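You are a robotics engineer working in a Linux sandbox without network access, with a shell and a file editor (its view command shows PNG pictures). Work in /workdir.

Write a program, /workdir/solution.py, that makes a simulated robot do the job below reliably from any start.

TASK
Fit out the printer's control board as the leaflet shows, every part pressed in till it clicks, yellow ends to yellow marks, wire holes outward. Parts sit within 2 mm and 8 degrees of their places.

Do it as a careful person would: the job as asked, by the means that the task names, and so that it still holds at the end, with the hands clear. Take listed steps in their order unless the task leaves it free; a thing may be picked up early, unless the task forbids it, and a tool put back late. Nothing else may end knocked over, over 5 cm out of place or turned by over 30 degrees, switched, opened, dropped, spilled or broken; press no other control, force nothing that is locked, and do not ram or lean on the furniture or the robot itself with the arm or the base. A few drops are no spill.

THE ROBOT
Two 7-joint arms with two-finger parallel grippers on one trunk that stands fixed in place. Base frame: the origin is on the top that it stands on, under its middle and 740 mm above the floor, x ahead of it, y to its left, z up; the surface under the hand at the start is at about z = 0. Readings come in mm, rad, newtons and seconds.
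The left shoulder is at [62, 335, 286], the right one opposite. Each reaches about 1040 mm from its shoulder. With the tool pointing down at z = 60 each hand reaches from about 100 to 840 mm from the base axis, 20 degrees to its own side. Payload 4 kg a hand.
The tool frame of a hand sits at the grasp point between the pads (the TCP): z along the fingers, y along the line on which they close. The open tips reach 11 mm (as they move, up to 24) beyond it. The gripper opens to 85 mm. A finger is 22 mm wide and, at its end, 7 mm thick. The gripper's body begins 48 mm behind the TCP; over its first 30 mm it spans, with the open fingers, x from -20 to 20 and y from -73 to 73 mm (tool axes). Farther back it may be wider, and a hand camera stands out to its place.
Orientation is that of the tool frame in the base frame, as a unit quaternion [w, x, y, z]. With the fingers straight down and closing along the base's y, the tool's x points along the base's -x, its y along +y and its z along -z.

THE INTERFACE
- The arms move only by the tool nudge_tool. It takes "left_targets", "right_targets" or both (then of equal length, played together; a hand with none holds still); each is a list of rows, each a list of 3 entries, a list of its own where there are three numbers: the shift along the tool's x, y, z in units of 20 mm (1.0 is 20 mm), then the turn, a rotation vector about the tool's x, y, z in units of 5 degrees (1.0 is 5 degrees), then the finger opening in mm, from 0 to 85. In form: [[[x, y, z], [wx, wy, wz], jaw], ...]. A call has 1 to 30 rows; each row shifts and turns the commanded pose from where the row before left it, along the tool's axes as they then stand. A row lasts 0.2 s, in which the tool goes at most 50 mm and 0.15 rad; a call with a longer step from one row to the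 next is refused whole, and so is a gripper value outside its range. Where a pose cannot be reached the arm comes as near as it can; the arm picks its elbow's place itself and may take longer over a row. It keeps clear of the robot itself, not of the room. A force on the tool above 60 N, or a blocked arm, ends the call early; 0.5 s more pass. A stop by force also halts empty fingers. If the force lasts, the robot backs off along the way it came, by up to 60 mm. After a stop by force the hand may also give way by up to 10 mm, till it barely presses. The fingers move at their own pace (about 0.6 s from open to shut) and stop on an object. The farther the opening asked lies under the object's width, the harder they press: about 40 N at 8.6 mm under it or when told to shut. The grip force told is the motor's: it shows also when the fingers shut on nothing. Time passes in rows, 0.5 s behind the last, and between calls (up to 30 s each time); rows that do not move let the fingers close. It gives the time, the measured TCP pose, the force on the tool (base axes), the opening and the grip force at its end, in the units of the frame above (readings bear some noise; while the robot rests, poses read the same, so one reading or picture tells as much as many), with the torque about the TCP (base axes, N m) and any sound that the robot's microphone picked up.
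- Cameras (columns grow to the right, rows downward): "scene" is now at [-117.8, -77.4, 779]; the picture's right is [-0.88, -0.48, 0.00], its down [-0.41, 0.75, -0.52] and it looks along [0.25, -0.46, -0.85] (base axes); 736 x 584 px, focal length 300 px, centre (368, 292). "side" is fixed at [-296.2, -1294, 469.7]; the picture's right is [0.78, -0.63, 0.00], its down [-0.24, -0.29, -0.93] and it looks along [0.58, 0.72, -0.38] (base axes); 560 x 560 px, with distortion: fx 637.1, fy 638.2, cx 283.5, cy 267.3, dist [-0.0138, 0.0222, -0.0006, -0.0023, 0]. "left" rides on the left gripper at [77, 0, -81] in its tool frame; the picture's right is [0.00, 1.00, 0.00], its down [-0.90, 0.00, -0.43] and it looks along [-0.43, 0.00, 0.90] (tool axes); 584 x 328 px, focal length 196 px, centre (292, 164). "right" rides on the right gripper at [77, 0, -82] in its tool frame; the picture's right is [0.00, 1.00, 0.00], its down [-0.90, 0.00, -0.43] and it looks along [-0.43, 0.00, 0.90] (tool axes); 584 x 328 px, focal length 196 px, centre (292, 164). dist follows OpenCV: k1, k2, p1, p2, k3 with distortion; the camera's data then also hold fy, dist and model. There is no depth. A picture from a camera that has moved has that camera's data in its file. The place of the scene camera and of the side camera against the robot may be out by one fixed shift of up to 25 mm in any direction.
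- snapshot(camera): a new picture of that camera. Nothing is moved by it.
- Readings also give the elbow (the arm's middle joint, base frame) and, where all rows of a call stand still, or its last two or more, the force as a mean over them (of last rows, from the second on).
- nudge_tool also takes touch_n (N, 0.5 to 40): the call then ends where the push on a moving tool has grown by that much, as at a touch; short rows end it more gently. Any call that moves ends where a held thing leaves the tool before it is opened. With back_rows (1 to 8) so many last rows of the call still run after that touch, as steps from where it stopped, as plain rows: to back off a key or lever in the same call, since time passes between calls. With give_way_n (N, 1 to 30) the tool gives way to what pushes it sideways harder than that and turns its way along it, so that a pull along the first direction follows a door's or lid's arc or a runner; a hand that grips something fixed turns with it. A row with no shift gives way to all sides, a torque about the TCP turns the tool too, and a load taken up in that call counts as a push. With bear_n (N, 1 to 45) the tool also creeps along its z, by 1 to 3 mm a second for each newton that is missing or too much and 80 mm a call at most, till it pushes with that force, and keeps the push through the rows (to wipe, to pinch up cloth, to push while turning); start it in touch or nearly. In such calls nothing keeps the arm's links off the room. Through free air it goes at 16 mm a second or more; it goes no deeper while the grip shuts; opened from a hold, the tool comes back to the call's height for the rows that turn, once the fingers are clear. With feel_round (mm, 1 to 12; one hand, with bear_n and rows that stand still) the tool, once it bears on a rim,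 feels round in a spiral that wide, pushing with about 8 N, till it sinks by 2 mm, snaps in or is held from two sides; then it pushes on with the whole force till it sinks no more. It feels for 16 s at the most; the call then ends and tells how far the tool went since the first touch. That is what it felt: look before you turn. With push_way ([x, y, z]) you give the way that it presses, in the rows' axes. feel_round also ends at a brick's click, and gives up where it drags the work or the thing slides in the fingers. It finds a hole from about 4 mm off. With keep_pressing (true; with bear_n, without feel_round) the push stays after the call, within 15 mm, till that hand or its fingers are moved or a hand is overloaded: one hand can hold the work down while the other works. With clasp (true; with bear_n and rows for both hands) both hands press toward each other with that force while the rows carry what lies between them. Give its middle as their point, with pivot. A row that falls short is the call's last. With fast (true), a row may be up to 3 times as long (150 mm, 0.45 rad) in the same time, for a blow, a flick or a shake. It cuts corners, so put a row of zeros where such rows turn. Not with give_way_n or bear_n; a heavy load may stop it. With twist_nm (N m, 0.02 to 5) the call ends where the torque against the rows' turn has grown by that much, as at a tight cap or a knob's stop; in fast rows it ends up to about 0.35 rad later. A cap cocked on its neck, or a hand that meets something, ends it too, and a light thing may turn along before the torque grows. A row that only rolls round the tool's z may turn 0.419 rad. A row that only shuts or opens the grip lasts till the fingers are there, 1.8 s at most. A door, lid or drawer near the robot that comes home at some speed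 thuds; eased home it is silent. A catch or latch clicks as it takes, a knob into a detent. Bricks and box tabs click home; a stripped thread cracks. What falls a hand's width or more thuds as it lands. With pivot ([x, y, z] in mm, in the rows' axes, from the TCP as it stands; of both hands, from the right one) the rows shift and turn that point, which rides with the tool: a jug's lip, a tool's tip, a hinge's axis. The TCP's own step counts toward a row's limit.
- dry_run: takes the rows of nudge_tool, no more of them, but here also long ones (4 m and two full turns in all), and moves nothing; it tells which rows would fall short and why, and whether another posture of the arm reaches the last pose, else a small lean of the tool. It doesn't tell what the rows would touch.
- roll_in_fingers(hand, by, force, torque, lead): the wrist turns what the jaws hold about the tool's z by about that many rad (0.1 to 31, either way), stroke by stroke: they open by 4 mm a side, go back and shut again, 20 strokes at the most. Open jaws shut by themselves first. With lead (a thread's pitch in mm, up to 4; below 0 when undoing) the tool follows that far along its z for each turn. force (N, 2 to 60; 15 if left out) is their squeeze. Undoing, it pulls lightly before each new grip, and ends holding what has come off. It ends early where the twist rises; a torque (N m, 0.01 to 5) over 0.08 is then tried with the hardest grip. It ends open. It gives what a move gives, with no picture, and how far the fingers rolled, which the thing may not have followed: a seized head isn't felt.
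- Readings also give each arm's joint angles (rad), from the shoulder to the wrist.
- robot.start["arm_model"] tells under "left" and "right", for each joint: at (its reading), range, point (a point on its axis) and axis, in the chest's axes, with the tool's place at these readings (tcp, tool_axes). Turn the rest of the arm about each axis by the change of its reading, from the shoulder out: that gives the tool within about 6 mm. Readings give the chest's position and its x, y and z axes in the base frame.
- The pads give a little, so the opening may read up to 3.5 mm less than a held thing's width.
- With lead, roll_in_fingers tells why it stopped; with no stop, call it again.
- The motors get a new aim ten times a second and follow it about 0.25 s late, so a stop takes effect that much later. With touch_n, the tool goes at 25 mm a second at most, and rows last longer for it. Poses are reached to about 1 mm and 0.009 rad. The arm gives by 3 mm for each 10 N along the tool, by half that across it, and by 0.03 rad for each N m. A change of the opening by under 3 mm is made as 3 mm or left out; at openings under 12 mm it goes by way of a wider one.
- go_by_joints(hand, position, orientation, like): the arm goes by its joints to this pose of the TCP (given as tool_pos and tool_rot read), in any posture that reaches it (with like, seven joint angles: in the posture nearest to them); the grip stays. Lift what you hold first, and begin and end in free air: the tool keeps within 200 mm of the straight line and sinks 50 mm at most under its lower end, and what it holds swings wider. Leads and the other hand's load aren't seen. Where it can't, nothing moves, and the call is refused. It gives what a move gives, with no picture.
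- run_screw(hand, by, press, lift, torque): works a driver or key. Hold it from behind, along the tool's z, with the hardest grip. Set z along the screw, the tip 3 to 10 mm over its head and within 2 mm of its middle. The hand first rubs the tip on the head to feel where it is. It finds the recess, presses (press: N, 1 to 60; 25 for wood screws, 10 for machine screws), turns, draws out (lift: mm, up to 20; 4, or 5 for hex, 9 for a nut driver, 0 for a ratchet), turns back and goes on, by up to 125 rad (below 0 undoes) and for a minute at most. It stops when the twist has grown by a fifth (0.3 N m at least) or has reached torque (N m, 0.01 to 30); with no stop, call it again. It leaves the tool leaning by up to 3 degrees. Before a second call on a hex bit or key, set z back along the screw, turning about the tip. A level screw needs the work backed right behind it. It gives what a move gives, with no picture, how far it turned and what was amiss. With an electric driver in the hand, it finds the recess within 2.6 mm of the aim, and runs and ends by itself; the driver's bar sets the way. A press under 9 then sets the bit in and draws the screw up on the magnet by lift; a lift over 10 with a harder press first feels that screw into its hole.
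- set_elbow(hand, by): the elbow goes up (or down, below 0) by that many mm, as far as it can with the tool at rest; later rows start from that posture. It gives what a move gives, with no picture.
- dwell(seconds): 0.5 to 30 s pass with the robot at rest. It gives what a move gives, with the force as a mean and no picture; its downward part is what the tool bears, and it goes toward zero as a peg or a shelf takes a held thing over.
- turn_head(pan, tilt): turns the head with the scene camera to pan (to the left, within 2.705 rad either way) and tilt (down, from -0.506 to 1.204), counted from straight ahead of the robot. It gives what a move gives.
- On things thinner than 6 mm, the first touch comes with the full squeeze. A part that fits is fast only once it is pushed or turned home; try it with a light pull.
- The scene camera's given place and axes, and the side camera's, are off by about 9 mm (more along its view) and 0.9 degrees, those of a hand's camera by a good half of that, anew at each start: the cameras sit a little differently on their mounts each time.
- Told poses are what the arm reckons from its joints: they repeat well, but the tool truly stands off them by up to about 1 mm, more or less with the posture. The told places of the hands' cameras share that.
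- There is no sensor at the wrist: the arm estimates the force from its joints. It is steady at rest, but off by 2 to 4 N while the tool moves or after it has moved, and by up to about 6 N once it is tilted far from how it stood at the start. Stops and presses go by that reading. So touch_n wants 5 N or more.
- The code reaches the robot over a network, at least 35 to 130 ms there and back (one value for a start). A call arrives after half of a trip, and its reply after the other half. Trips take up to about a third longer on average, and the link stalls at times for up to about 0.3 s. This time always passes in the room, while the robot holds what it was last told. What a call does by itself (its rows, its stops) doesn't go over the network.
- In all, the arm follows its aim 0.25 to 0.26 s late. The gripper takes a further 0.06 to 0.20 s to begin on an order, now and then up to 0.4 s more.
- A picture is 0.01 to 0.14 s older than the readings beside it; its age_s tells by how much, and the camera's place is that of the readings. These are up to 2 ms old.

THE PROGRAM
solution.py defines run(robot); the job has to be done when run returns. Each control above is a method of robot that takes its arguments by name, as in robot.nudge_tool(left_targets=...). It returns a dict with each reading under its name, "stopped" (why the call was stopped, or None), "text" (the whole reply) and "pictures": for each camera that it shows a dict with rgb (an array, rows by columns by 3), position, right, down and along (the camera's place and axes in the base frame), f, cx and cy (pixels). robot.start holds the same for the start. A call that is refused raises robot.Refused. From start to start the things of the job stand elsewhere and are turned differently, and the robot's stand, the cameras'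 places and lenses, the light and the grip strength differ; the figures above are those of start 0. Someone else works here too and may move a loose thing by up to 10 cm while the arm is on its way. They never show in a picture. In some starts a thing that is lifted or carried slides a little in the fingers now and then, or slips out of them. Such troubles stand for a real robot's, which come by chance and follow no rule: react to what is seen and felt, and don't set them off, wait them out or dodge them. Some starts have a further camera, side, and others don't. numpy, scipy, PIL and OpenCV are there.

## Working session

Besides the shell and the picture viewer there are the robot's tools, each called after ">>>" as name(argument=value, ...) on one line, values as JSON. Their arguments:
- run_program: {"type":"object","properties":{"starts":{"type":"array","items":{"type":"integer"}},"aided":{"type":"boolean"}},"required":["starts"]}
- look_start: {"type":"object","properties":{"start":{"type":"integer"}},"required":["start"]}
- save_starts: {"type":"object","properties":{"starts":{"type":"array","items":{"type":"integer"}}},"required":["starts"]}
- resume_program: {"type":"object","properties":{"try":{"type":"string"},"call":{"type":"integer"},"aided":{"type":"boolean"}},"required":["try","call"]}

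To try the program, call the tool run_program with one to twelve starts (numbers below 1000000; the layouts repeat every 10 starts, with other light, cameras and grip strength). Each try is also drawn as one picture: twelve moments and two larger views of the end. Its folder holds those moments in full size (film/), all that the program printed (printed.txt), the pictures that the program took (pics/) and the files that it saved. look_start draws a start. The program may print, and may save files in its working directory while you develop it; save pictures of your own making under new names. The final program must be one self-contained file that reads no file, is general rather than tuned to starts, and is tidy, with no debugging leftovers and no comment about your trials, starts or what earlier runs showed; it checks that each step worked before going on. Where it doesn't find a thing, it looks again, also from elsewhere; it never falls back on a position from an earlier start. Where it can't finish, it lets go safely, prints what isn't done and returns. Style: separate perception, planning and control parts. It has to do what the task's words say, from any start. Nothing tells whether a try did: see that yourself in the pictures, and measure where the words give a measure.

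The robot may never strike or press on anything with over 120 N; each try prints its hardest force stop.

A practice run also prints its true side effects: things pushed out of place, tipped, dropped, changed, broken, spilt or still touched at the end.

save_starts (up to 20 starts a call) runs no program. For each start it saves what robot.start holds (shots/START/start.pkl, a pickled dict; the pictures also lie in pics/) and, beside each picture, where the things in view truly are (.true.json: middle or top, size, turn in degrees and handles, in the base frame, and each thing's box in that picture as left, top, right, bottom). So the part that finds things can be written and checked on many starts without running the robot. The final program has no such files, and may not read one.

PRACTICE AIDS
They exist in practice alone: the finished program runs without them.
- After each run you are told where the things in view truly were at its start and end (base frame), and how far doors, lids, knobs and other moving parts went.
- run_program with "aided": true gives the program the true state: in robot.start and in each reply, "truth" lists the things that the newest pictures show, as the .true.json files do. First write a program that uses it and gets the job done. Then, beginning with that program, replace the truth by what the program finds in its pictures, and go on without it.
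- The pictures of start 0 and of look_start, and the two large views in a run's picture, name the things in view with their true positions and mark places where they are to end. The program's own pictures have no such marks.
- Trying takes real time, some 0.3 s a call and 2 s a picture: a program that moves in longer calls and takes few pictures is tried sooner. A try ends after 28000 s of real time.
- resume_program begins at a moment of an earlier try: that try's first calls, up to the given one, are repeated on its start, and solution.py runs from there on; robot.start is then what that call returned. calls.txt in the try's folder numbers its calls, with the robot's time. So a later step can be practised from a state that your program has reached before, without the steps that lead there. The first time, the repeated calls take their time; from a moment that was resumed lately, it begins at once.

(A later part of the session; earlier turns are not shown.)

```bash
cd /workdir; cat src/e_things.py
```

```text
# ======================================================================================
# Perception: the parts
# ======================================================================================

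HUE_LIMITS = (12, 36, 70, 175, 246, 325)
RED, ORANGE, YELLOW, GREEN, BLUE, PURPLE, WHITE = range(7)
USUAL_HUES = {
    STEPPER: [(0, 15, 8, 0, 62, 12, 3), (0, 6, 3, 0, 13, 75, 3)],
    EXTRUDER: [(1, 36, 56, 0, 0, 6, 1), (0, 12, 10, 0, 2, 73, 3)],
    FUSE_20: [(0, 3, 92, 0, 0, 0, 5)], FUSE_15: [(0, 0, 0, 0, 90, 0, 10)], FUSE_10: [(88, 2, 0, 0, 0, 0, 10)],
    RELAY: [(0, 1, 1, 0, 1, 0, 97)], RADIO: [(0, 5, 15, 0, 42, 1, 37), (0, 10, 10, 0, 70, 1, 9)],
    NARROW: [(0, 0, 0, 97, 0, 0, 3)], WIDE: [(2, 96, 0, 0, 0, 0, 2)], BRIDGE: [(2, 97, 0, 0, 0, 0, 1)],
}
HUE_MATERIALS = {RED: 'red orange', ORANGE: 'orange gold yellow pins', YELLOW: 'yellow gold pins', GREEN: 'green',
                 BLUE: 'blue navy purple metal', PURPLE: 'purple', WHITE: 'white metal gold any'}
LONGEST_SMALL_PART = 75.0
GOOD_READING, FAIR_READING = 0.5, 0.3


@dataclass
class Blob:
    """A coloured patch in a view: its pixels, the box round it on the bench and its share of each hue."""
    view: View
    pixels: np.ndarray
    pose: np.ndarray
    size: np.ndarray
    hues: np.ndarray
    whole: bool

    @property
    def distance(self):
        """From the camera; a blob that is cut off counts as a far one."""
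        return np.linalg.norm((self.view.camera - self.pose)[:3, 3]) + 500 * (not self.whole)

    def share_in(self, mask):
        return mask[self.pixels[:, 1], self.pixels[:, 0]].mean()

    def likeness(self, kind):
        """From 0 to 1."""
        if (kind is BRIDGE) != (self.size[1] > LONGEST_SMALL_PART) and (self.whole or kind is not BRIDGE):
            return 0.0
        return max(np.sqrt(self.hues * usual / 100).sum() for usual in USUAL_HUES[kind])


def hue_classes(view, bare):
    """For each pixel its hue; -1 for grey and for the holders' pink."""
    soft = smooth(view.rgb, 0.6)
    angle = cv2.cvtColor(soft, cv2.COLOR_RGB2HSV)[..., 0]
    hue = np.digitize(angle, HUE_LIMITS) % 6
    hue[(angle > 312) & (angle < 354) & (soft[..., 0] < 2.5 * soft[..., 1])] = -1
    top = fill_in(soft, bare + np.float32(1e-4), 10).mean(-1)
    white = soft.min(-1) > 1.3 * np.maximum(top, 0.75)
    return np.where(colourfulness(soft) > 0.27, hue, np.where(white, WHITE, -1))


def foreign_hues(view, hue, shape, board):
    """Mask of the pixels whose hue nothing has that belongs to the board there."""
    ids, table = draw(view, np.r_[0, 0, view.rgb.shape[1::-1]], [(PLATE, board), (shape, board)])
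    materials, margin = table[ids, 2], int(2 * view.f / np.linalg.norm((view.camera - board)[:3, 3]) + 1.5)
    foreign = np.zeros(hue.shape, bool)
    for own, names in HUE_MATERIALS.items():
        foreign |= (hue == own) & ~grown(np.isin(materials, [MATERIAL[name] for name in names.split()]), margin)
    return opened(foreign, 3)


def find_blobs(view, bare, holders, shape, board, strays):
    """Patches of the size of a part that lie amid the bare top and the holders; with `strays` also on the board."""
    hue = hue_classes(view, bare)
    on_holder = cover(view, [apply(at, HOLDER.outline) for at in holders], 3)
    on_board = cover(view, apply(board, np.vstack([shape.corners, PLATE.corners[1:]])), 3)
    hue[on_holder & (hue == RED) & (view.rgb[..., 0] < np.maximum(2.5 * view.rgb[..., 1], 0.7))] = -1
    hue[grown(on_board, 3) & (hue == GREEN) & (view.rgb[..., 1] < 1.0)] = -1
    usable = (view.free > 0) & (~on_board | (strays and foreign_hues(view, hue, shape, board)))
    coloured = opened((hue >= 0) & usable, 2)
    fans = grown(opened(hue == ORANGE, 4), int(17 * view.f / view.camera[2, 3])) & (view.rgb.max(-1) < 0.5) & usable
    ground = bare | on_holder | on_board | cover(view, apply(board, PLATE.corners))
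    cut = grown(np.pad(view.free[1:-1, 1:-1], 1) == 0, 1)
    count, labels, stats, _ = cv2.connectedComponentsWithStats(grown(coloured | fans, 1).astype(np.uint8))
    blobs = []
    for label in range(1, count):
        x, y, w, h, _ = stats[label]
        window = np.array([max(x - 12, 0), max(y - 12, 0), x + w + 12, y + h + 12])
        patch = crop(labels, window) == label
        pixels = np.argwhere(patch & crop(coloured, window))[:, ::-1] + window[:2]
        ring = grown(patch, 10) & ~grown(patch, 4) & (crop(view.free, window) > 0)
        if len(pixels) < 12:
            continue
        (x, y), size, angle = cv2.minAreaRect(view.on_plane(pixels, 9)[:, :2].astype(np.float32))
        hues = np.bincount(hue[pixels[:, 1], pixels[:, 0]], minlength=7) / len(pixels)
        longest, open_share = (260, 0.25) if hues[ORANGE] > 0.7 else (LONGEST_SMALL_PART, 0.45)
        if min(size) > 3.5 and 9 < max(size) < longest and crop(ground, window)[ring].sum() > open_share * ring.sum():
            blobs.append(Blob(view, pixels, shift(x, y, 9) @ turn(EZ, angle + 90 * (size[0] > size[1])), np.sort(size), hues,
                              not cut[pixels[:, 1], pixels[:, 0]].any()))
    return blobs


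def crossing(blobs):
    """Where the lines of sight to the blobs meet, kept near the bench top."""
    matrix, vector = np.diag([1e-4, 1e-4, 0.03]), np.diag([1e-4, 1e-4, 0.03]) @ blobs[0].pose[:3, 3]
    for blob in blobs:
        eye = blob.view.camera[:3, 3]
        way = unit(blob.pose[:3, 3] - eye)
        across = (np.eye(3) - np.outer(way, way)) * (1 if blob.whole else 0.05)
        matrix, vector = matrix + across, vector + across @ eye
    return np.linalg.solve(matrix, vector)


class Patch:
    """A window of a view round a part, with how much better each material suits a pixel than what lies behind.

    The scenery is a list of (shape, pose); where it stands in front of the part, pixels are left out.
    """

    def __init__(self, view, outline, scenery=()):
        view = with_ground(view, outline)
        self.view, self.window, self.scenery = view, view.window(outline, 5), scenery
        image, free = crop(view.rgb, self.window), crop(view.free, self.window)
        if scenery:
            behind = Comparison(view, self.window, scenery, true_colours=True)
            depth = apply(inverse(view.camera), outline.mean(0))[2]
            free[grown(behind.nearness(len(scenery) - 1) > 1 / (depth - 13), 1)] = 0
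            ground = behind.drawn
        else:
            ground = fill_in(image, crop(view.ground, self.window) * free + np.float32(1e-6), 3)

        def misfit(expected):
            return np.log1p(((image - expected) ** 2).sum(-1) / 0.3 ** 2) * free
        self.empty = misfit(ground)
        gains = np.array([self.empty - misfit(nearest_shade(image, m)) - 0.1 for m in MATERIAL.values()], np.float32)
        gains[MATERIAL['any']] = gains[1:].max(0) / 2
        self.gains = np.pad(gains, ((0, 0), (1, 1), (1, 1)))

    def scores(self, shape, at, offsets):
        """How well the shape suits the window at a pose, moved by each of the offsets."""
        ids, table = draw(self.view, self.window, [(shape, at)])
        rows, columns = np.nonzero(ids)
        du, dv = np.rint(self.view.project(at[:3, 3] + offsets) - self.view.project(at[:3, 3])).astype(int).T[..., None]
        h, w = self.gains.shape[1:]
        return self.gains[table[ids[rows, columns], 2].astype(int), (rows + dv + 1).clip(0, h - 1), (columns + du + 1).clip(0, w - 1)].sum(1)


@dataclass
class Reading:
    """A part's kind and pose as read from views, the share of the picture's misfit that it explains, and its cost."""
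    kind: Kind
    pose: np.ndarray
    explained: float
    cost: float


def with_ground(view, outline):
    """A copy of the view with a mask of the pixels that may show what lies behind a part."""
    soft = smooth(view.rgb, 0.6)
    pink = (soft[..., 0] > soft[..., 2]) & (soft[..., 2] > soft[..., 1]) & (soft[..., 0] < 2.5 * soft[..., 1])
    usual = np.median(crop(soft, view.window(outline, 16)).mean(-1))
    odd = ((colourfulness(soft) > 0.27) & ~pink) | (soft.min(-1) > 1.35 * max(usual, 0.75))
    margin = int(3 * view.f / np.linalg.norm(view.camera[:3, 3] - outline.mean(0)) + view.blur)
    return replace(view, ground=np.float32(~grown(opened(odd, 2), margin)), free=view.free.copy())


def box_round(shape, at, margin):
    return apply(at, shape.outline + margin * (2 * CORNER_BITS - 1))


def same_pose(kind, a, b, mm=5, degrees=25):
    gaps = [apart(a @ shift(kind.middle), b @ turn(EZ, half) @ shift(kind.middle)) for half in (0, 180)[:1 + kind.reversible]]
    return any(gap[0] < mm and gap[1] < degrees for gap in gaps)


def about_middle(kind, at, mm, degrees):
    return held_near(at, mm, degrees, kind.middle)


def read_part(kind, at, patches, softens, prior, shape=None):
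    views, windows, scenery = [p.view for p in patches], [p.window for p in patches], patches[0].scenery
    at, _, seen = fit_pose(shape or kind.shape, at, views, softens, prior, scenery, windows, true_colours=True)
    cost = sum(c.cost() + (p.empty * (1 - c.trust)).sum() * 0.3 for c, p in zip(seen, patches))
    own = [grown(c.nearness(len(scenery)) > 0, 1) * c.trust for c in seen]
    left = sum((np.log1p(c.error / 0.3 ** 2) * weight).sum() for c, weight in zip(seen, own))
    before = sum((p.empty * weight).sum() for p, weight in zip(patches, own))
    return Reading(kind, at, 1 - (left + 5) / (before + 5), cost)


def resting(kind, at, levels, degrees=9):
    """The pose laid flat on one of the levels, if it nearly rests there."""
    rest = max(kind.rests, key=lambda r: r[2, :3] @ at[2, :3])
    if rest[2, :3] @ at[2, :3] < np.cos(np.radians(degrees)):
        return None
    flat = pose(Rotation.align_vectors([EZ], [at[:3, :3] @ rest[2, :3]])[0].as_matrix() @ at[:3, :3])
    middle, flat = apply(at, kind.middle), kind.set_down(flat)
    height = middle[2] - apply(flat, kind.middle)[2]
    level = min(levels, key=lambda z: abs(z - height))
    return shift(middle[0], middle[1], level) @ flat if abs(level - height) < 3.5 else None


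def guesses(kind, centre, blob, leaning):
    """Poses in which a part may lie at a place."""
    yaws = range(0, 360, 15)
    if kind is BRIDGE:
        across = np.degrees(untwist(blob.pose)[5])
        return [shift(*centre[:2], 0) @ turn(EZ, across + off - np.degrees(np.arctan2(-rest[0, 1], rest[1, 1]))) @ rest
                for rest in kind.rests if abs(rest[2, 1]) < 0.2 for off in (-12, -6, 0, 6, 12, 168, 174, 180, 186, 192)]
    poses = [turn(EZ, yaw) @ rest for rest in kind.rests for yaw in yaws[:12 if kind.reversible and abs(rest[2, 2]) > 0.9 else 24]]
    if leaning:
        poses += [kind.set_down(pose(rot)) for rot in Rotation.random(700, random_state=1).as_matrix()]
    return [shift(*centre[:2], leaning * max(0, centre[2] - apply(at, kind.middle)[2])) @ at for at in poses]


def look_alikes(kind, at, levels, leaning):
    """The other poses in which the part's body would fill about the same box."""
    centre, size = kind.body.outline.mean(0), np.ptp(kind.body.outline, axis=0)
    poses = [at]
    for rot in Rotation.create_group('O').as_matrix():
        other = at @ shift(centre) @ pose(rot) @ shift(-centre)
        other = other if leaning else resting(kind, other, levels, 16)
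        if other is not None and np.abs(np.abs(rot) @ size - size).max() < 5 and not any(same_pose(kind, other, p, 9) for p in poses):
            poses.append(other)
    return poses[1:]


def recognise(blobs, kinds, levels, leaning, scenery):
    """Readings of the part that the blobs show from several sides, the best first."""
    centre, widest = crossing(blobs), max(blobs, key=lambda blob: (blob.whole, -blob.size[1]))
    half = np.r_[widest.size / 2 + 22, 26] if kinds == [BRIDGE] else np.array([1, 1, 0.8]) * max(19, widest.size[1] / 2 + 4)
    reach = 18 if kinds == [BRIDGE] else 4.5 + max(0, widest.size[1] - 30) / 2
    outline = apply(shift(centre) @ pose(widest.pose[:3, :3]), half * (2 * CORNER_BITS - 1))
    patches = [Patch(blob.view, outline, scenery) for blob in blobs]
    steps = np.linspace(-reach, reach, 7 if reach < 7 else 11)
    offsets = np.array([(x, y, 0) for x in steps for y in steps])
    rough = []
    for kind in kinds:
        for at in guesses(kind, centre, widest, leaning):
            scores = sum(patch.scores(kind.shape, at, offsets) for patch in patches[:3])
            rough.append((scores.max(), kind, shift(offsets[scores.argmax()]) @ at))
    readings, tried = [], []
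    for _, kind, at in sorted(rough, key=lambda guess: -guess[0]):
        if not any(kind is other and same_pose(kind, at, start, 8, 24) for other, start in tried):
            tried.append((kind, at))
            readings.append(read_part(kind, at, patches, [1.8, 0.9], about_middle(kind, at, (6, 6, 4), 12)))
            if len(tried) == 7 + 5 * leaning:
                break
    best = min(readings, key=lambda reading: reading.cost)
    for at in look_alikes(best.kind, best.pose, levels, leaning):
        readings.append(read_part(best.kind, at, patches, [1.5, 0.9], about_middle(best.kind, at, 3, 6)))
    final = []
    for reading in sorted(readings, key=lambda r: r.cost):
        if len(final) < 3 and not any(r.kind is reading.kind and same_pose(r.kind, r.pose, reading.pose) for r in final):
            final.append(polish(reading, patches, levels, leaning))
    return sorted(final, key=lambda reading: reading.cost)


def polish(reading, patches, levels, leaning):
    """The reading fitted finely: flat on a level if that suits the pictures about as well."""
    kind = reading.kind
    free = read_part(kind, reading.pose, patches, [0.5, 0], about_middle(kind, reading.pose, 4, 8))
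    flat = resting(kind, free.pose, levels)
    if flat is not None:
        flat = read_part(kind, flat, patches, [0.5, 0], about_middle(kind, flat, (4, 4, 0.3), (0.2, 0.2, 8)))
        if not leaning or flat.cost < 1.12 * free.cost:
            return flat
    return replace(free, cost=free.cost * (1.03 if leaning else 1.2))


def hole_evidence(kind, at, view):
    """Up to 1 where a view shows a terminal block's wire holes, or its plain back, as the pose has them; down to -1 if not."""
    sight = unit(apply(inverse(at), view.camera[:3, 3]) - kind.middle)
    if abs(sight[0]) < 0.25:
        return 0.0
    at = fit_pose(kind.shape, at, [view], [1.2, 0.5], about_middle(kind, at, 1.5, 1.5))[0]
    points = np.array([[(np.sign(sight[0]) * 6.8, box.y + dy, z) for box in kind.shape.boxes if box.material == 'hole'
                        for dy in (-0.7, 0, 0.7) for z in zs] for zs in ((4.3, 5.3, 6.3), (10.3, 11, 11.7))])
    points = apply(at, points)
    if not view.shows(points.reshape(-1, 3)).all():
        return 0.0
    holes, plain = cv2.remap(view.rgb.max(-1), view.project(points).astype(np.float32), None, cv2.INTER_LINEAR).mean(1)
    weight = np.clip((abs(sight[0]) - 0.2) / 0.4, 0, 1) * np.clip(plain / 0.3 - 0.5, 0, 1)
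    return float(np.sign(sight[0]) * np.clip((holes / plain - 0.8) / 0.14, -1, 1) * weight)


def confirm(kind, at, view, scenery):
    """The reading of a part from one near view, close to where it was found before and at the same height."""
    patch = Patch(view, box_round(kind.shape, at, 3), scenery)
    reading = read_part(kind, at, [patch], [1.5, 0.6, 0], about_middle(kind, at, (1, 1, 0.7), (0.2, 0.2, 1.5)))
    return replace(reading, pose=shift(0, 0, at[2, 3] - reading.pose[2, 3]) @ reading.pose)


def without(view, outlines, margin):
    """The view with what these convex things cover left out."""
    return replace(view, free=view.free * ~cover(view, outlines, margin))


def locate_board(shape, board, view, place):
    """The board's pose as one near view shows it, fitted round one place on it."""
    window = view.window(apply(board, place + (70, 70, 10) * (2 * CORNER_BITS - 1)), 0)
    prior = held_near(board, (1.5, 1.5, 0.8), (0.15, 0.15, 0.4), place)
    return fit_pose(shape, board, [view], [1.8, 0.6, 0], prior, windows=[window], true_colours=True)[0]


def trued_up(view, shape, board, place):
    """The view with its camera moved so that the board shows just where it is known to be."""
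    return replace(view, camera=board @ inverse(locate_board(shape, board, view, place)) @ view.camera)


def read_in_hand(kind, handle, held, view):
    """The reading of a held part over bare ground, in the tool frame. It may have slid and turned between the pads."""
    at, axes = view.tool @ held, view.tool[:3, :3]
    pivot = apply(at, handle.middle)
    patch = Patch(view, box_round(kind.shape, at, 7))

    def read(start, mm, degrees):
        prior = held_near(start, (mm, 0.4, mm), (0.7, degrees, 0.7), handle.middle, axes)
        return read_part(kind, start, [patch], [1.3, 0.6, 0], prior)
    slides = np.arange(-9, 9.1, 0.5)[:, None] * unit(np.cross(axes[:, 1], pivot - view.camera[:3, 3]))
    rough = []
    for degrees in range(-40, 41, 8):
        turned = shift(pivot) @ turn(axes[:, 1], degrees) @ shift(-pivot) @ at
        scores = patch.scores(kind.shape, turned, slides)
        rough.append((scores.max(), shift(slides[scores.argmax()]) @ turned))
    kept = read(at, 0.7, 1.5)
    slid = min((read(start, 2, 6) for start in (at, max(rough, key=lambda guess: guess[0])[1])), key=lambda r: r.cost)
    has_slid = slid.cost < 0.8 * kept.cost and slid.explained > GOOD_READING and not same_pose(kind, slid.pose, at, 1.2, 90)
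    reading = slid if has_slid else kept
    return replace(reading, pose=inverse(view.tool) @ reading.pose)


def read_in_seat(kind, goal, views, scenery):
    """Readings of a part that should sit in its seat: as it should, and as it may stand instead."""
    patches = [Patch(view, box_round(kind.body, goal, 5), scenery) for view in views]

    def read(at, mm, degrees):
        return read_part(kind, at, patches, [1.5, 0.6, 0], about_middle(kind, at, mm, degrees), kind.body)
    others = [read(goal @ shift(0, 0, up), 2, 10) for up in (0, 4)]
    return read(goal, 0.3, 1), others + [read(goal @ turn(EZ, 180), 0.3, 1)] * (not kind.reversible)
```

```bash
cd /workdir; cat src/g_views.py src/h_control.py src/i_scout.py
```

```text
# ======================================================================================
# Planning: where to look from
# ======================================================================================

NEAR_RAYS = ((0, -0.3), (-0.7, -0.2), (0.7, -0.2), (0, -0.58), (0, 0.3))
WIDE_RAYS = ((0, -0.35),)


class Vantages:
    """Tool poses from which a hand's camera sees a point along one of its rays, from `depth` or farther."""

    TURNS = np.array([tool_pointing(azimuth, lean) for azimuth in range(0, 360, 30) for lean in (-45, -25.5, 0, 20)])

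    def __init__(self, motion, mount, blockers, target, depth, rays):
        self.motion, self.taken = motion, []
        cameras, hand = self.TURNS @ mount, placed(motion.hand, self.TURNS)
        hangs = cameras[:, 2, 3] - (hand[..., 2] - hand[..., 3]).min(1)
        tools, ways, depths = [], [], []
        for ray, lowest in itertools.product(rays, (40, 85, 150)):
            way = cameras[:, :3, :3] @ np.r_[ray, 1]
            far = np.maximum(depth + lowest - 40, (lowest + hangs - target[2]) / np.maximum(-way[:, 2], 0.1))
            tools.append(self.TURNS.copy())
            tools[-1][:, :3, 3] = target - far[:, None] * way - cameras[:, :3, 3]
            ways.append(way)
            depths.append(far)
        tools, ways, depths = np.concatenate(tools), np.concatenate(ways), np.concatenate(depths)
        lengths = np.linalg.norm(ways, axis=1)
        sights, lengths = ways / lengths[:, None], lengths * depths
        keep = (sights[:, 2] < -0.6) & (motion.chain.wrist_slack(tools) > 8)
        self.tools, self.sights, lengths, depths = tools[keep], sights[keep], lengths[keep], depths[keep]
        self.costs = depths / 50
        if keep.any():
            room = motion.hand_room(self.tools, low=True)
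            along = np.geomspace(16, lengths, 12).T[..., None]
            line = np.concatenate([target - along * self.sights[:, None], np.zeros_like(along)], -1)
            robot = ball_gaps(line, np.vstack([motion.chain.column, motion.other]))
            hidden = np.clip(1 - blockers.clearance(line).min(1) / 7, 0, 2) + 3 * np.clip(1 - robot / 15, 0, 2)
            self.costs += np.where(room > 12, 2 * np.maximum(1 - room / 30, 0), np.inf) + 1.5 * hidden

    def next(self, tool, q, by_turn=False):
        """The next pose: near the present one, and unlike those taken in its line of sight or else in its turn."""
        if not len(self.tools):
            return None

        def degrees_from(other):
            return np.degrees(np.arccos(np.clip(((self.tools[:, :3, :3] * other[:3, :3]).sum((1, 2)) - 1) / 2, -1, 1)))
        turns, mm = degrees_from(tool), np.linalg.norm(self.tools[:, :3, 3] - tool[:3, 3], axis=1)
        costs = self.costs + turns / 120 + mm / 800
        if self.taken and by_turn:
            costs -= 6 * np.minimum(np.min([degrees_from(self.tools[i]) for i in self.taken], axis=0) / 80, 1)
        elif self.taken:
            angles = np.degrees(np.arccos(np.clip(self.sights @ self.sights[self.taken].T, -1, 1))).min(1)
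            costs += 0.7 * (turns > 45) - 4 * np.minimum(angles / 45, 1)
        for i in np.argsort(costs)[:60]:
            usable = np.isfinite(self.costs[i]) and len(self.motion.ranked(self.tools[i], q))
            self.costs[i] = np.inf
            if usable:
                self.taken.append(i)
                return self.tools[i]
        return None


def overhead_poses(motion, mount, tool, x, y, height):
    """Tool poses whose camera looks straight down on a strip across the bench, the handiest first."""
    tools = []
    for side, ahead, up in itertools.product((-1, 1), (0, 40, 80, -40), (0, 50)):
        turned = tool_pointing(90 * side, -25.5)
        at = shift(np.array([x + ahead, y - side * height / 3, height + up]) - apply(turned, mount[:3, 3])) @ turned
        tools.append((abs(ahead) / 40 + up / 40 + apart(tool, at)[1] / 120, at))
    return (at for _, at in sorted(tools, key=lambda t: t[0])
            if motion.hand_room([at])[0] > 20 and len(motion.ranked(at, np.zeros(7), 20)))


# ======================================================================================
# Control: moving an arm
# ======================================================================================

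class Trouble(Exception):
    """A step did not go as planned."""


class NoWay(Trouble):
    """An arm did not get to a pose."""


class NotFound(Trouble):
    """A part was looked for in vain."""


class Dropped(Trouble):
    """A held part left the fingers."""


class Arm:
    """One arm: its readings, its camera and its plain moves."""

    def __init__(self, robot, readings, hand):
        self.robot, self.readings, self.hand = robot, readings, hand
        self.chain = Chain(robot.start['arm_model'][hand], np.array(readings['chest position']))
        self.jaw = min(85.0, self.gap)
        self.load = self.held_gap = None
        self.camera = HandCamera(hand)
        self.reading_offsets = []

    def _reading(self, name):
        return np.array(self.readings[f'{self.hand}_{name}'], float)

    @property
    def tool(self):
        w, x, y, z = self._reading('tool_rot')
        return pose(Rotation.from_quat([x, y, z, w]).as_matrix(), self._reading('tool_pos'))

    @property
    def joints(self):
        return self._reading('joint angles')

    @property
    def gap(self):
        return float(self._reading('finger_gap'))

    @property
    def force(self):
        return self._reading('wrist_force')

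    def balls(self):
        """The whole arm as balls."""
        hand = hand_balls(self.gap)
        links = self.chain.link_balls(self.chain.forward(self.joints)[0])[0]
        return np.vstack([self.chain.column, links, placed(hand[hand[:, 3] > 7], self.tool)])

    def _call(self, control, **arguments):
        try:
            reply = getattr(self.robot, control)(**arguments)
        except self.robot.Refused as refusal:
            raise NoWay(f'{control} was refused: {refusal}') from None
        self.readings.update(reply)
        if self.load is not None and self.gap < self.held_gap - max(1.8, 0.55 * (self.held_gap - self.jaw)):
            self.load = None
            raise Dropped(f'the {self.hand} hand lost its part')
        return reply

    def run_rows(self, steps, **options):
        """Steps are poses, each relative to the one before."""
        rows = [[(v[:3] / 20).tolist(), (np.degrees(v[3:]) / 5).tolist(), float(self.jaw)] for v in map(untwist, steps)]
        return self._call('nudge_tool', **{f'{self.hand}_targets': rows}, **options)

    def follow(self, tools, **options):
        """Goes through the poses, one row each."""
        for i in range(0, len(tools), 30):
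            part = [tools[i - 1] if i else self.tool] + list(tools[i:i + 30])
            reply = self.run_rows([inverse(a) @ b for a, b in zip(part, part[1:])], **options)
            if reply['stopped']:
                break
        return reply

    def line(self, goal, step=45.0, **options):
        return self.follow(straight(self.tool, goal, step), **options)

    def feel_along(self, tools, force):
        """Goes through the poses up to a touch, which counts once it is felt twice. Gives the way that is left."""
        stopped = self.follow(tools, touch_n=force)['stopped']
        if stopped and apart(self.tool, tools[-1])[0] > 1.5:
            nearest = np.argmin([apart(self.tool, tool)[0] for tool in tools])
            self.line(blend(self.tool, tools[0], min(1, 2 / (apart(self.tool, tools[0])[0] + 0.1))))
            self.follow(tools[nearest:], touch_n=force)
        return apart(self.tool, tools[-1])[0]

    def settle_at(self, goal, within=0.12):
        """Takes out what is left of the way to a pose."""
        for _ in range(3):
            mm, degrees = apart(self.tool, goal)
            if mm < within and degrees < 2 * within:
                break
            self.line(goal, 10)

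    def swing(self, postures):
        """Goes through the postures by the joints, in steps short enough to be taken straight."""
        for goal in postures:
            for q in self.chain.split(self.joints, goal):
                reply = self._go_by_joints(q)
                if reply['stopped'] or np.abs(self.joints - q).max() > 0.45:
                    raise Trouble(f'the {self.hand} arm did not get to its posture: {reply["stopped"]}')

    def _go_by_joints(self, q):
        """Where the robot refuses this, the tool is led along the same way row by row."""
        tools = self.chain.forward(np.linspace(self.joints, q, 9)[1:])[2]
        x, y, z, w = Rotation.from_matrix(tools[-1, :3, :3]).as_quat().tolist()
        try:
            return self._call('go_by_joints', hand=self.hand, position=tools[-1, :3, 3].tolist(),
                              orientation=[w, x, y, z], like=q.tolist())
        except NoWay:
            return self.follow([tool for a, b in zip([self.tool, *tools], tools) for tool in straight(a, b)])

    def open_to(self, gap):
        self.jaw, self.load = float(np.clip(gap, 0, 85)), None
        for _ in range(2):
            if abs(self.gap - self.jaw) > 1.5:
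                self.run_rows([np.eye(4)] * 2)

    def grip(self, width):
        self.jaw = max(0.0, width - 10.0)
        self.run_rows([np.eye(4)] * 3)
        self.held_gap = self.gap

    def press(self, way, force, **options):
        """Pushes along a way given in the base frame."""
        return self.run_rows([np.eye(4)] * 4, bear_n=force, push_way=(way @ self.tool[:3, :3]).tolist(), **options)

    def look(self, robot_balls):
        """A new picture; the camera's told pose is the finer reading of where the hand is."""
        picture = self.robot.snapshot(camera=self.hand)['pictures'][self.hand]
        left, _, right = np.linalg.svd(np.c_[picture['right'], picture['down'], picture['along']])
        tool = pose(left @ right, picture['position']) @ inverse(CAMERA_MOUNT)
        self.reading_offsets.append(self.tool[:3, 3] - tool[:3, 3])
        tool = shift(np.median(self.reading_offsets, axis=0)) @ tool
        return self.camera.view(picture, tool, self.gap, robot_balls)


def other_hand(hand):
    return HANDS[hand == HANDS[0]]


class Crew:
    """Both arms. One works while the other waits out on its own side."""

    def __init__(self, robot, bench):
        readings = dict(robot.start)
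        self.bench = bench
        self.arms = {hand: Arm(robot, readings, hand) for hand in HANDS}
        self.parked = set()

    def motion(self, hand, foreseen=False):
        """The planner for one arm; if `foreseen`, with the other arm taken to be out of the way."""
        arm, other = self.arms[hand], self.arms[other_hand(hand)]
        balls = other.chain.column if foreseen and other.hand not in self.parked else other.balls()
        return Motion(arm.chain, self.bench.furniture, self.bench.clutter(), np.vstack([balls, HEAD_POST]), arm.gap, arm.load)

    def look(self, hand):
        return self.arms[hand].look(np.vstack([self.arms[hand].chain.column, self.arms[other_hand(hand)].balls(), HEAD_POST]))

    def go(self, hand, goal):
        self.park(other_hand(hand))
        self.parked.discard(hand)
        self._travel(hand, goal)

    def park(self, hand):
        if hand in self.parked:
            return
        arm = self.arms[hand]
        side = np.sign(arm.chain.shoulder[1])
        poses = [shift(170, side * 740, 380) @ tool_pointing(azimuth, 0) for azimuth in range(0, 360, 90)]
        for goal in sorted(poses, key=lambda at: apart(at, arm.tool)[1]):
            with contextlib.suppress(NoWay):
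                self._travel(hand, goal)
                self.parked.add(hand)
                return

    def _travel(self, hand, goal):
        arm, trouble = self.arms[hand], None
        for _ in range(3):
            legs = self.motion(hand).plan(arm.tool, arm.joints, goal)
            if legs is None:
                break
            try:
                for how, way in legs:
                    if how == 'swing':
                        arm.swing(way)
                    elif max(apart(arm.tool, way)) > 0.5 and arm.line(way)['stopped']:
                        raise Trouble(f'the {hand} arm was stopped: {arm.readings["stopped"]}')
            except Dropped:
                raise
            except Trouble as stop:
                trouble = stop
            if max(apart(arm.tool, goal)) < 3:
                return
        raise NoWay(f'the {hand} hand found no way to {goal[:3, 3].round()}' + (f' ({trouble})' if trouble else ''))


# ======================================================================================
# Control: looking over the bench
# ======================================================================================

STRIP = 200.0


class Scout:
    """Leads the hand cameras over the bench and keeps the account of what lies there."""

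    def __init__(self, crew, bench, head_picture):
        self.crew, self.bench, self.top = crew, bench, TopMap()
        eye, along = np.array(head_picture['position']), np.array(head_picture['along'])
        self.middle = float(np.clip(eye[1] - along[1] * eye[2] / min(along[2], -0.3), -700, 700))
        self.main = 'right' if self.middle < 0 else 'left'
        self.lost_at = []

    def survey(self):
        """Finds the board, the holders, the furniture and the parts that show from above."""
        hand, strips, board = self.main, {}, None
        self.crew.arms[hand].open_to(85)
        ways = np.sign(self.middle - self.crew.arms[hand].tool[1, 3]) * np.array([-2, -1, 0, 1, 2, 3, 4, 5, -3, -4, -5])
        for count, y in enumerate(self.middle + STRIP * ways):
            strips[y] = self._overhead(hand, 240, y, 330) if abs(y) < 1050 else None
            if count >= 4 and strips[y] or count == 4:
                board = find_board([view for view in strips.values() if view])
                if board is not None:
                    break
        if board is None:
            raise Trouble('the board was not found')
        self.bench.board, self.middle = board, board[1, 3]
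        for y in np.r_[min(strips) - STRIP * np.arange(1, 4), max(strips) + STRIP * np.arange(1, 4)]:
            if abs(y - self.middle) < WORK_SPAN + 40:
                strips[y] = self._overhead(hand, 240, y, 330)
        self.calibrate(hand)
        views = [self.crew.arms[hand].camera.revised(view) for view in strips.values() if view]
        self.bench.holders = find_holders(views)
        self.bench.furniture = Solids()
        for view in views:
            self.note(view)
        self.bench.furniture = self.top.furniture(self.bench.clutter())
        self.bench.parts = [part for part in self.bench.parts if self._in_work_area(part.centre)]

    def calibrate(self, hand):
        """Finds out, from views of the board, how a hand's camera sits on its mount."""
        arm = self.crew.arms[hand]
        if arm.camera.calibrated:
            return
        first = not self.crew.arms[other_hand(hand)].camera.calibrated
        views = list(itertools.islice(self._views(hand, self.bench.board[:3, 3], 175, WIDE_RAYS, by_turn=True), 6))
        if len(views) < 2:
            raise Trouble(f'the {hand} camera could not be brought over the board')
        for _ in range(2):
            arm.camera.mount, board, arm.camera.blur = calibrate(views, self.bench.board, 20 if first else 1)
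            self.bench.board = board if first else self.bench.board
            views = [arm.camera.revised(view) for view in views]
        arm.camera.calibrated = True

    def _overhead(self, hand, x, y, height):
        arm = self.crew.arms[hand]
        for tool in itertools.islice(overhead_poses(self.crew.motion(hand, True), arm.camera.mount, arm.tool, x, y, height), 3):
            with contextlib.suppress(NoWay):
                self.crew.go(hand, tool)
                return self.crew.look(hand)
        return None

    def _views(self, hand, target, depth, rays, part=None, by_turn=False):
        """Views of a point from ever new sides."""
        arm = self.crew.arms[hand]
        arm.open_to(85)
        vantages = Vantages(self.crew.motion(hand, True), arm.camera.mount,
                            self.bench.clutter(part) + self.bench.furniture, target, depth, rays)
        for _ in range(14):
            tool = vantages.next(arm.tool, arm.joints, by_turn)
            if tool is None:
                return
            try:
                self.crew.go(hand, tool)
            except NoWay:
                vantages.taken.pop()
            else:
                yield self.crew.look(hand)

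    def _any_views(self, target, depth, rays, part=None):
        """Views by the main hand, and where that has none by the other."""
        for hand in (self.main, other_hand(self.main)):
            self.calibrate(hand)
            yield from self._views(hand, target, depth, rays, part)

    def _in_work_area(self, point):
        return (OPEN_ZONE[0] - 30 < point[0] < 560 and abs(point[1] - self.middle) < WORK_SPAN + 40
                and self.bench.furniture.clearance(np.r_[point, 0])[()] > -10)

    def note(self, view):
        """Enters the parts that a view shows anew and strikes out those that are gone. Gives the view's blobs."""
        bench, bare = self.bench, bare_top(view)
        self.top.add(view, bare)
        bench.spots = self.top.spots(self.middle)
        eye = view.camera[:3, 3]
        blobs = find_blobs(view, bare, bench.board, bench.holders, cover(view, bench.seated_outlines(), 3))
        blobs = [blob for blob in blobs if self._in_work_area(blob.pose[:3, 3]) and unit(eye - blob.pose[:3, 3])[2] > 0.5]
        plain, known = bare | is_pink(view.rgb), np.zeros_like(bare)
        for part in bench.loose():
            corners = part.solids().corners()
            mask = cover(view, corners)
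            own = [blob for blob in blobs if blob.share_in(mask) > 0.3]
            if not own and view.shows(corners.reshape(-1, 3)).all() and plain[mask].mean() > 0.95:
                self.lose(part)
                continue
            nearest = min(own, key=lambda blob: np.linalg.norm(blob.pose[:3, 3] - part.centre), default=None)
            if nearest and part.kind is None and nearest.whole and nearest.distance < part.distance - 20:
                part.take(nearest)
            known |= cover(view, part.solids().corners(), 3)
        bench.parts += [Part().take(blob) for blob in blobs if blob.share_in(known) < 0.3]
        return blobs

    def lose(self, part):
        if part in self.bench.parts:
            self.bench.parts.remove(part)
            self.lost_at.append(part.centre)

    def inspect(self, part):
        """Reads the kind and pose of a part, and of those close to it, from near by."""
        part.forget()
        seen, sure = [], False
        rays = WIDE_RAYS + ((-0.45, -0.35), (0.45, -0.35)) if part.long else NEAR_RAYS
        for view in self._any_views(part.centre, 165 if part.long else 105, rays, part):
            seen.append(self.note(view))
            if part not in self.bench.parts:
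                return
            if len(seen) in (3, 5):
                sure = self._read(part, seen)
            if sure or len(seen) == 5:
                break
        if part.kind is None:
            part.likeness, part.distance = dict.fromkeys(KINDS, 0.0), 0.0
            if not self._blobs_of(part, seen):
                self.lose(part)
        for other in self.bench.loose():
            if other.kind is None and other is not part and other.solids().clearance(np.r_[part.centre, 0], 99)[()] < 45:
                self._read(other, seen)

    @staticmethod
    def _blobs_of(part, seen):
        def off(blob):
            return np.linalg.norm((blob.pose[:3, 3] - part.centre)[:2])
        nearest = [min(blobs, key=off) for blobs in seen if blobs]
        return sorted((blob for blob in nearest if off(blob) < (70 if part.long else 20)), key=lambda blob: not blob.whole)

    def _read(self, part, seen):
        """Sets the part's kind and pose if the views allow; tells whether they leave no doubt."""
        blobs = self._blobs_of(part, seen)
        if len(blobs) < 2:
            return False
        likeness = {kind: np.mean([blob.likeness(kind) for blob in blobs]) for kind in KINDS}
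        kinds = [kind for kind in KINDS if likeness[kind] > max(0.4, max(likeness.values()) - 0.25)]
        kinds = [BRIDGE] if BRIDGE in kinds else kinds
        if not kinds:
            return False
        centre = crossing(blobs)
        leaning = bool(self.bench.clutter(part).clearance(np.r_[centre, 0])[()] < 15) and not part.long
        levels = [0.0] + [HOLDER.high[0, 2], BOARD_HEIGHT + PLATE.high[0, 2]] * leaning
        readings = recognise(blobs, kinds, levels, leaning)
        if readings[0].explained < GOOD_READING and not leaning and not part.long:
            readings = sorted(readings + recognise(blobs, kinds, levels, True), key=lambda reading: reading.cost)
        best = readings[0]
        if best.explained > FAIR_READING:
            part.kind, part.pose, part.likeness = best.kind, best.pose, likeness
        rivals = [r for r in readings[1:] if r.kind is not best.kind or not same_pose(best.kind, r.pose, best.pose)]
        return best.explained > GOOD_READING and len(blobs) > 2 and all(r.cost > 1.06 * best.cost for r in rivals)

    def find(self, kind):
        """A loose part of this kind whose pose is known."""
        searches = self._searches(kind)
        while True:
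            known = [part for part in self.bench.loose() if part.kind is kind]
            likely = [part for part in self.bench.loose() if part.kind is None
                      and part.likeness[kind] > max(0.45, max(part.likeness.values()) - 0.2)]
            if known and (not likely or min(len(part.failures) for part in known) < 2):
                return min(reversed(known), key=lambda part: len(part.failures))
            if likely:
                self.inspect(max(likely, key=lambda part: part.likeness[kind] - len(part.failures)))
            elif not next(searches, False):
                raise NotFound(f'no {kind.name} was found')

    def _searches(self, kind):
        """Ever wider looks for a part that is missing."""
        while self.lost_at:
            for view in itertools.islice(self._any_views(np.r_[self.lost_at.pop()[:2], 10], 220, WIDE_RAYS), 2):
                self.note(view)
                yield True
        tried = []
        for _ in range(8):
            cells = self.top.unseen(self.middle)
            robot = np.vstack([arm.chain.column[:1] for arm in self.crew.arms.values()] + [HEAD_POST[:1]] + tried)
            cells = np.c_[cells, np.zeros(len(cells))]
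            cells = cells[(ball_gaps(cells[:, None], robot) > 12) & (self.bench.furniture.clearance(cells + (0, 0, 9, 0)) > 0)]
            if not len(cells):
                break
            tried.append(cells[np.abs(cells[:, 1] - self.middle).argmin()] + (0, 0, 0, 25))
            for view in itertools.islice(self._any_views(tried[-1][:3], 200, WIDE_RAYS), 1):
                self.note(view)
                yield True
        for part in self.bench.loose():
            part.distance = np.inf
        for y in self.middle + 150 * np.array([0, -1, -2, -3, 1, 2, 3]):
            view = self._overhead(self.main, 220, y, 250)
            if view:
                self.note(view)
                yield True
        for part in sorted(self.bench.loose(), key=lambda part: -part.likeness[kind])[:4]:
            self.inspect(part)
            yield True
```

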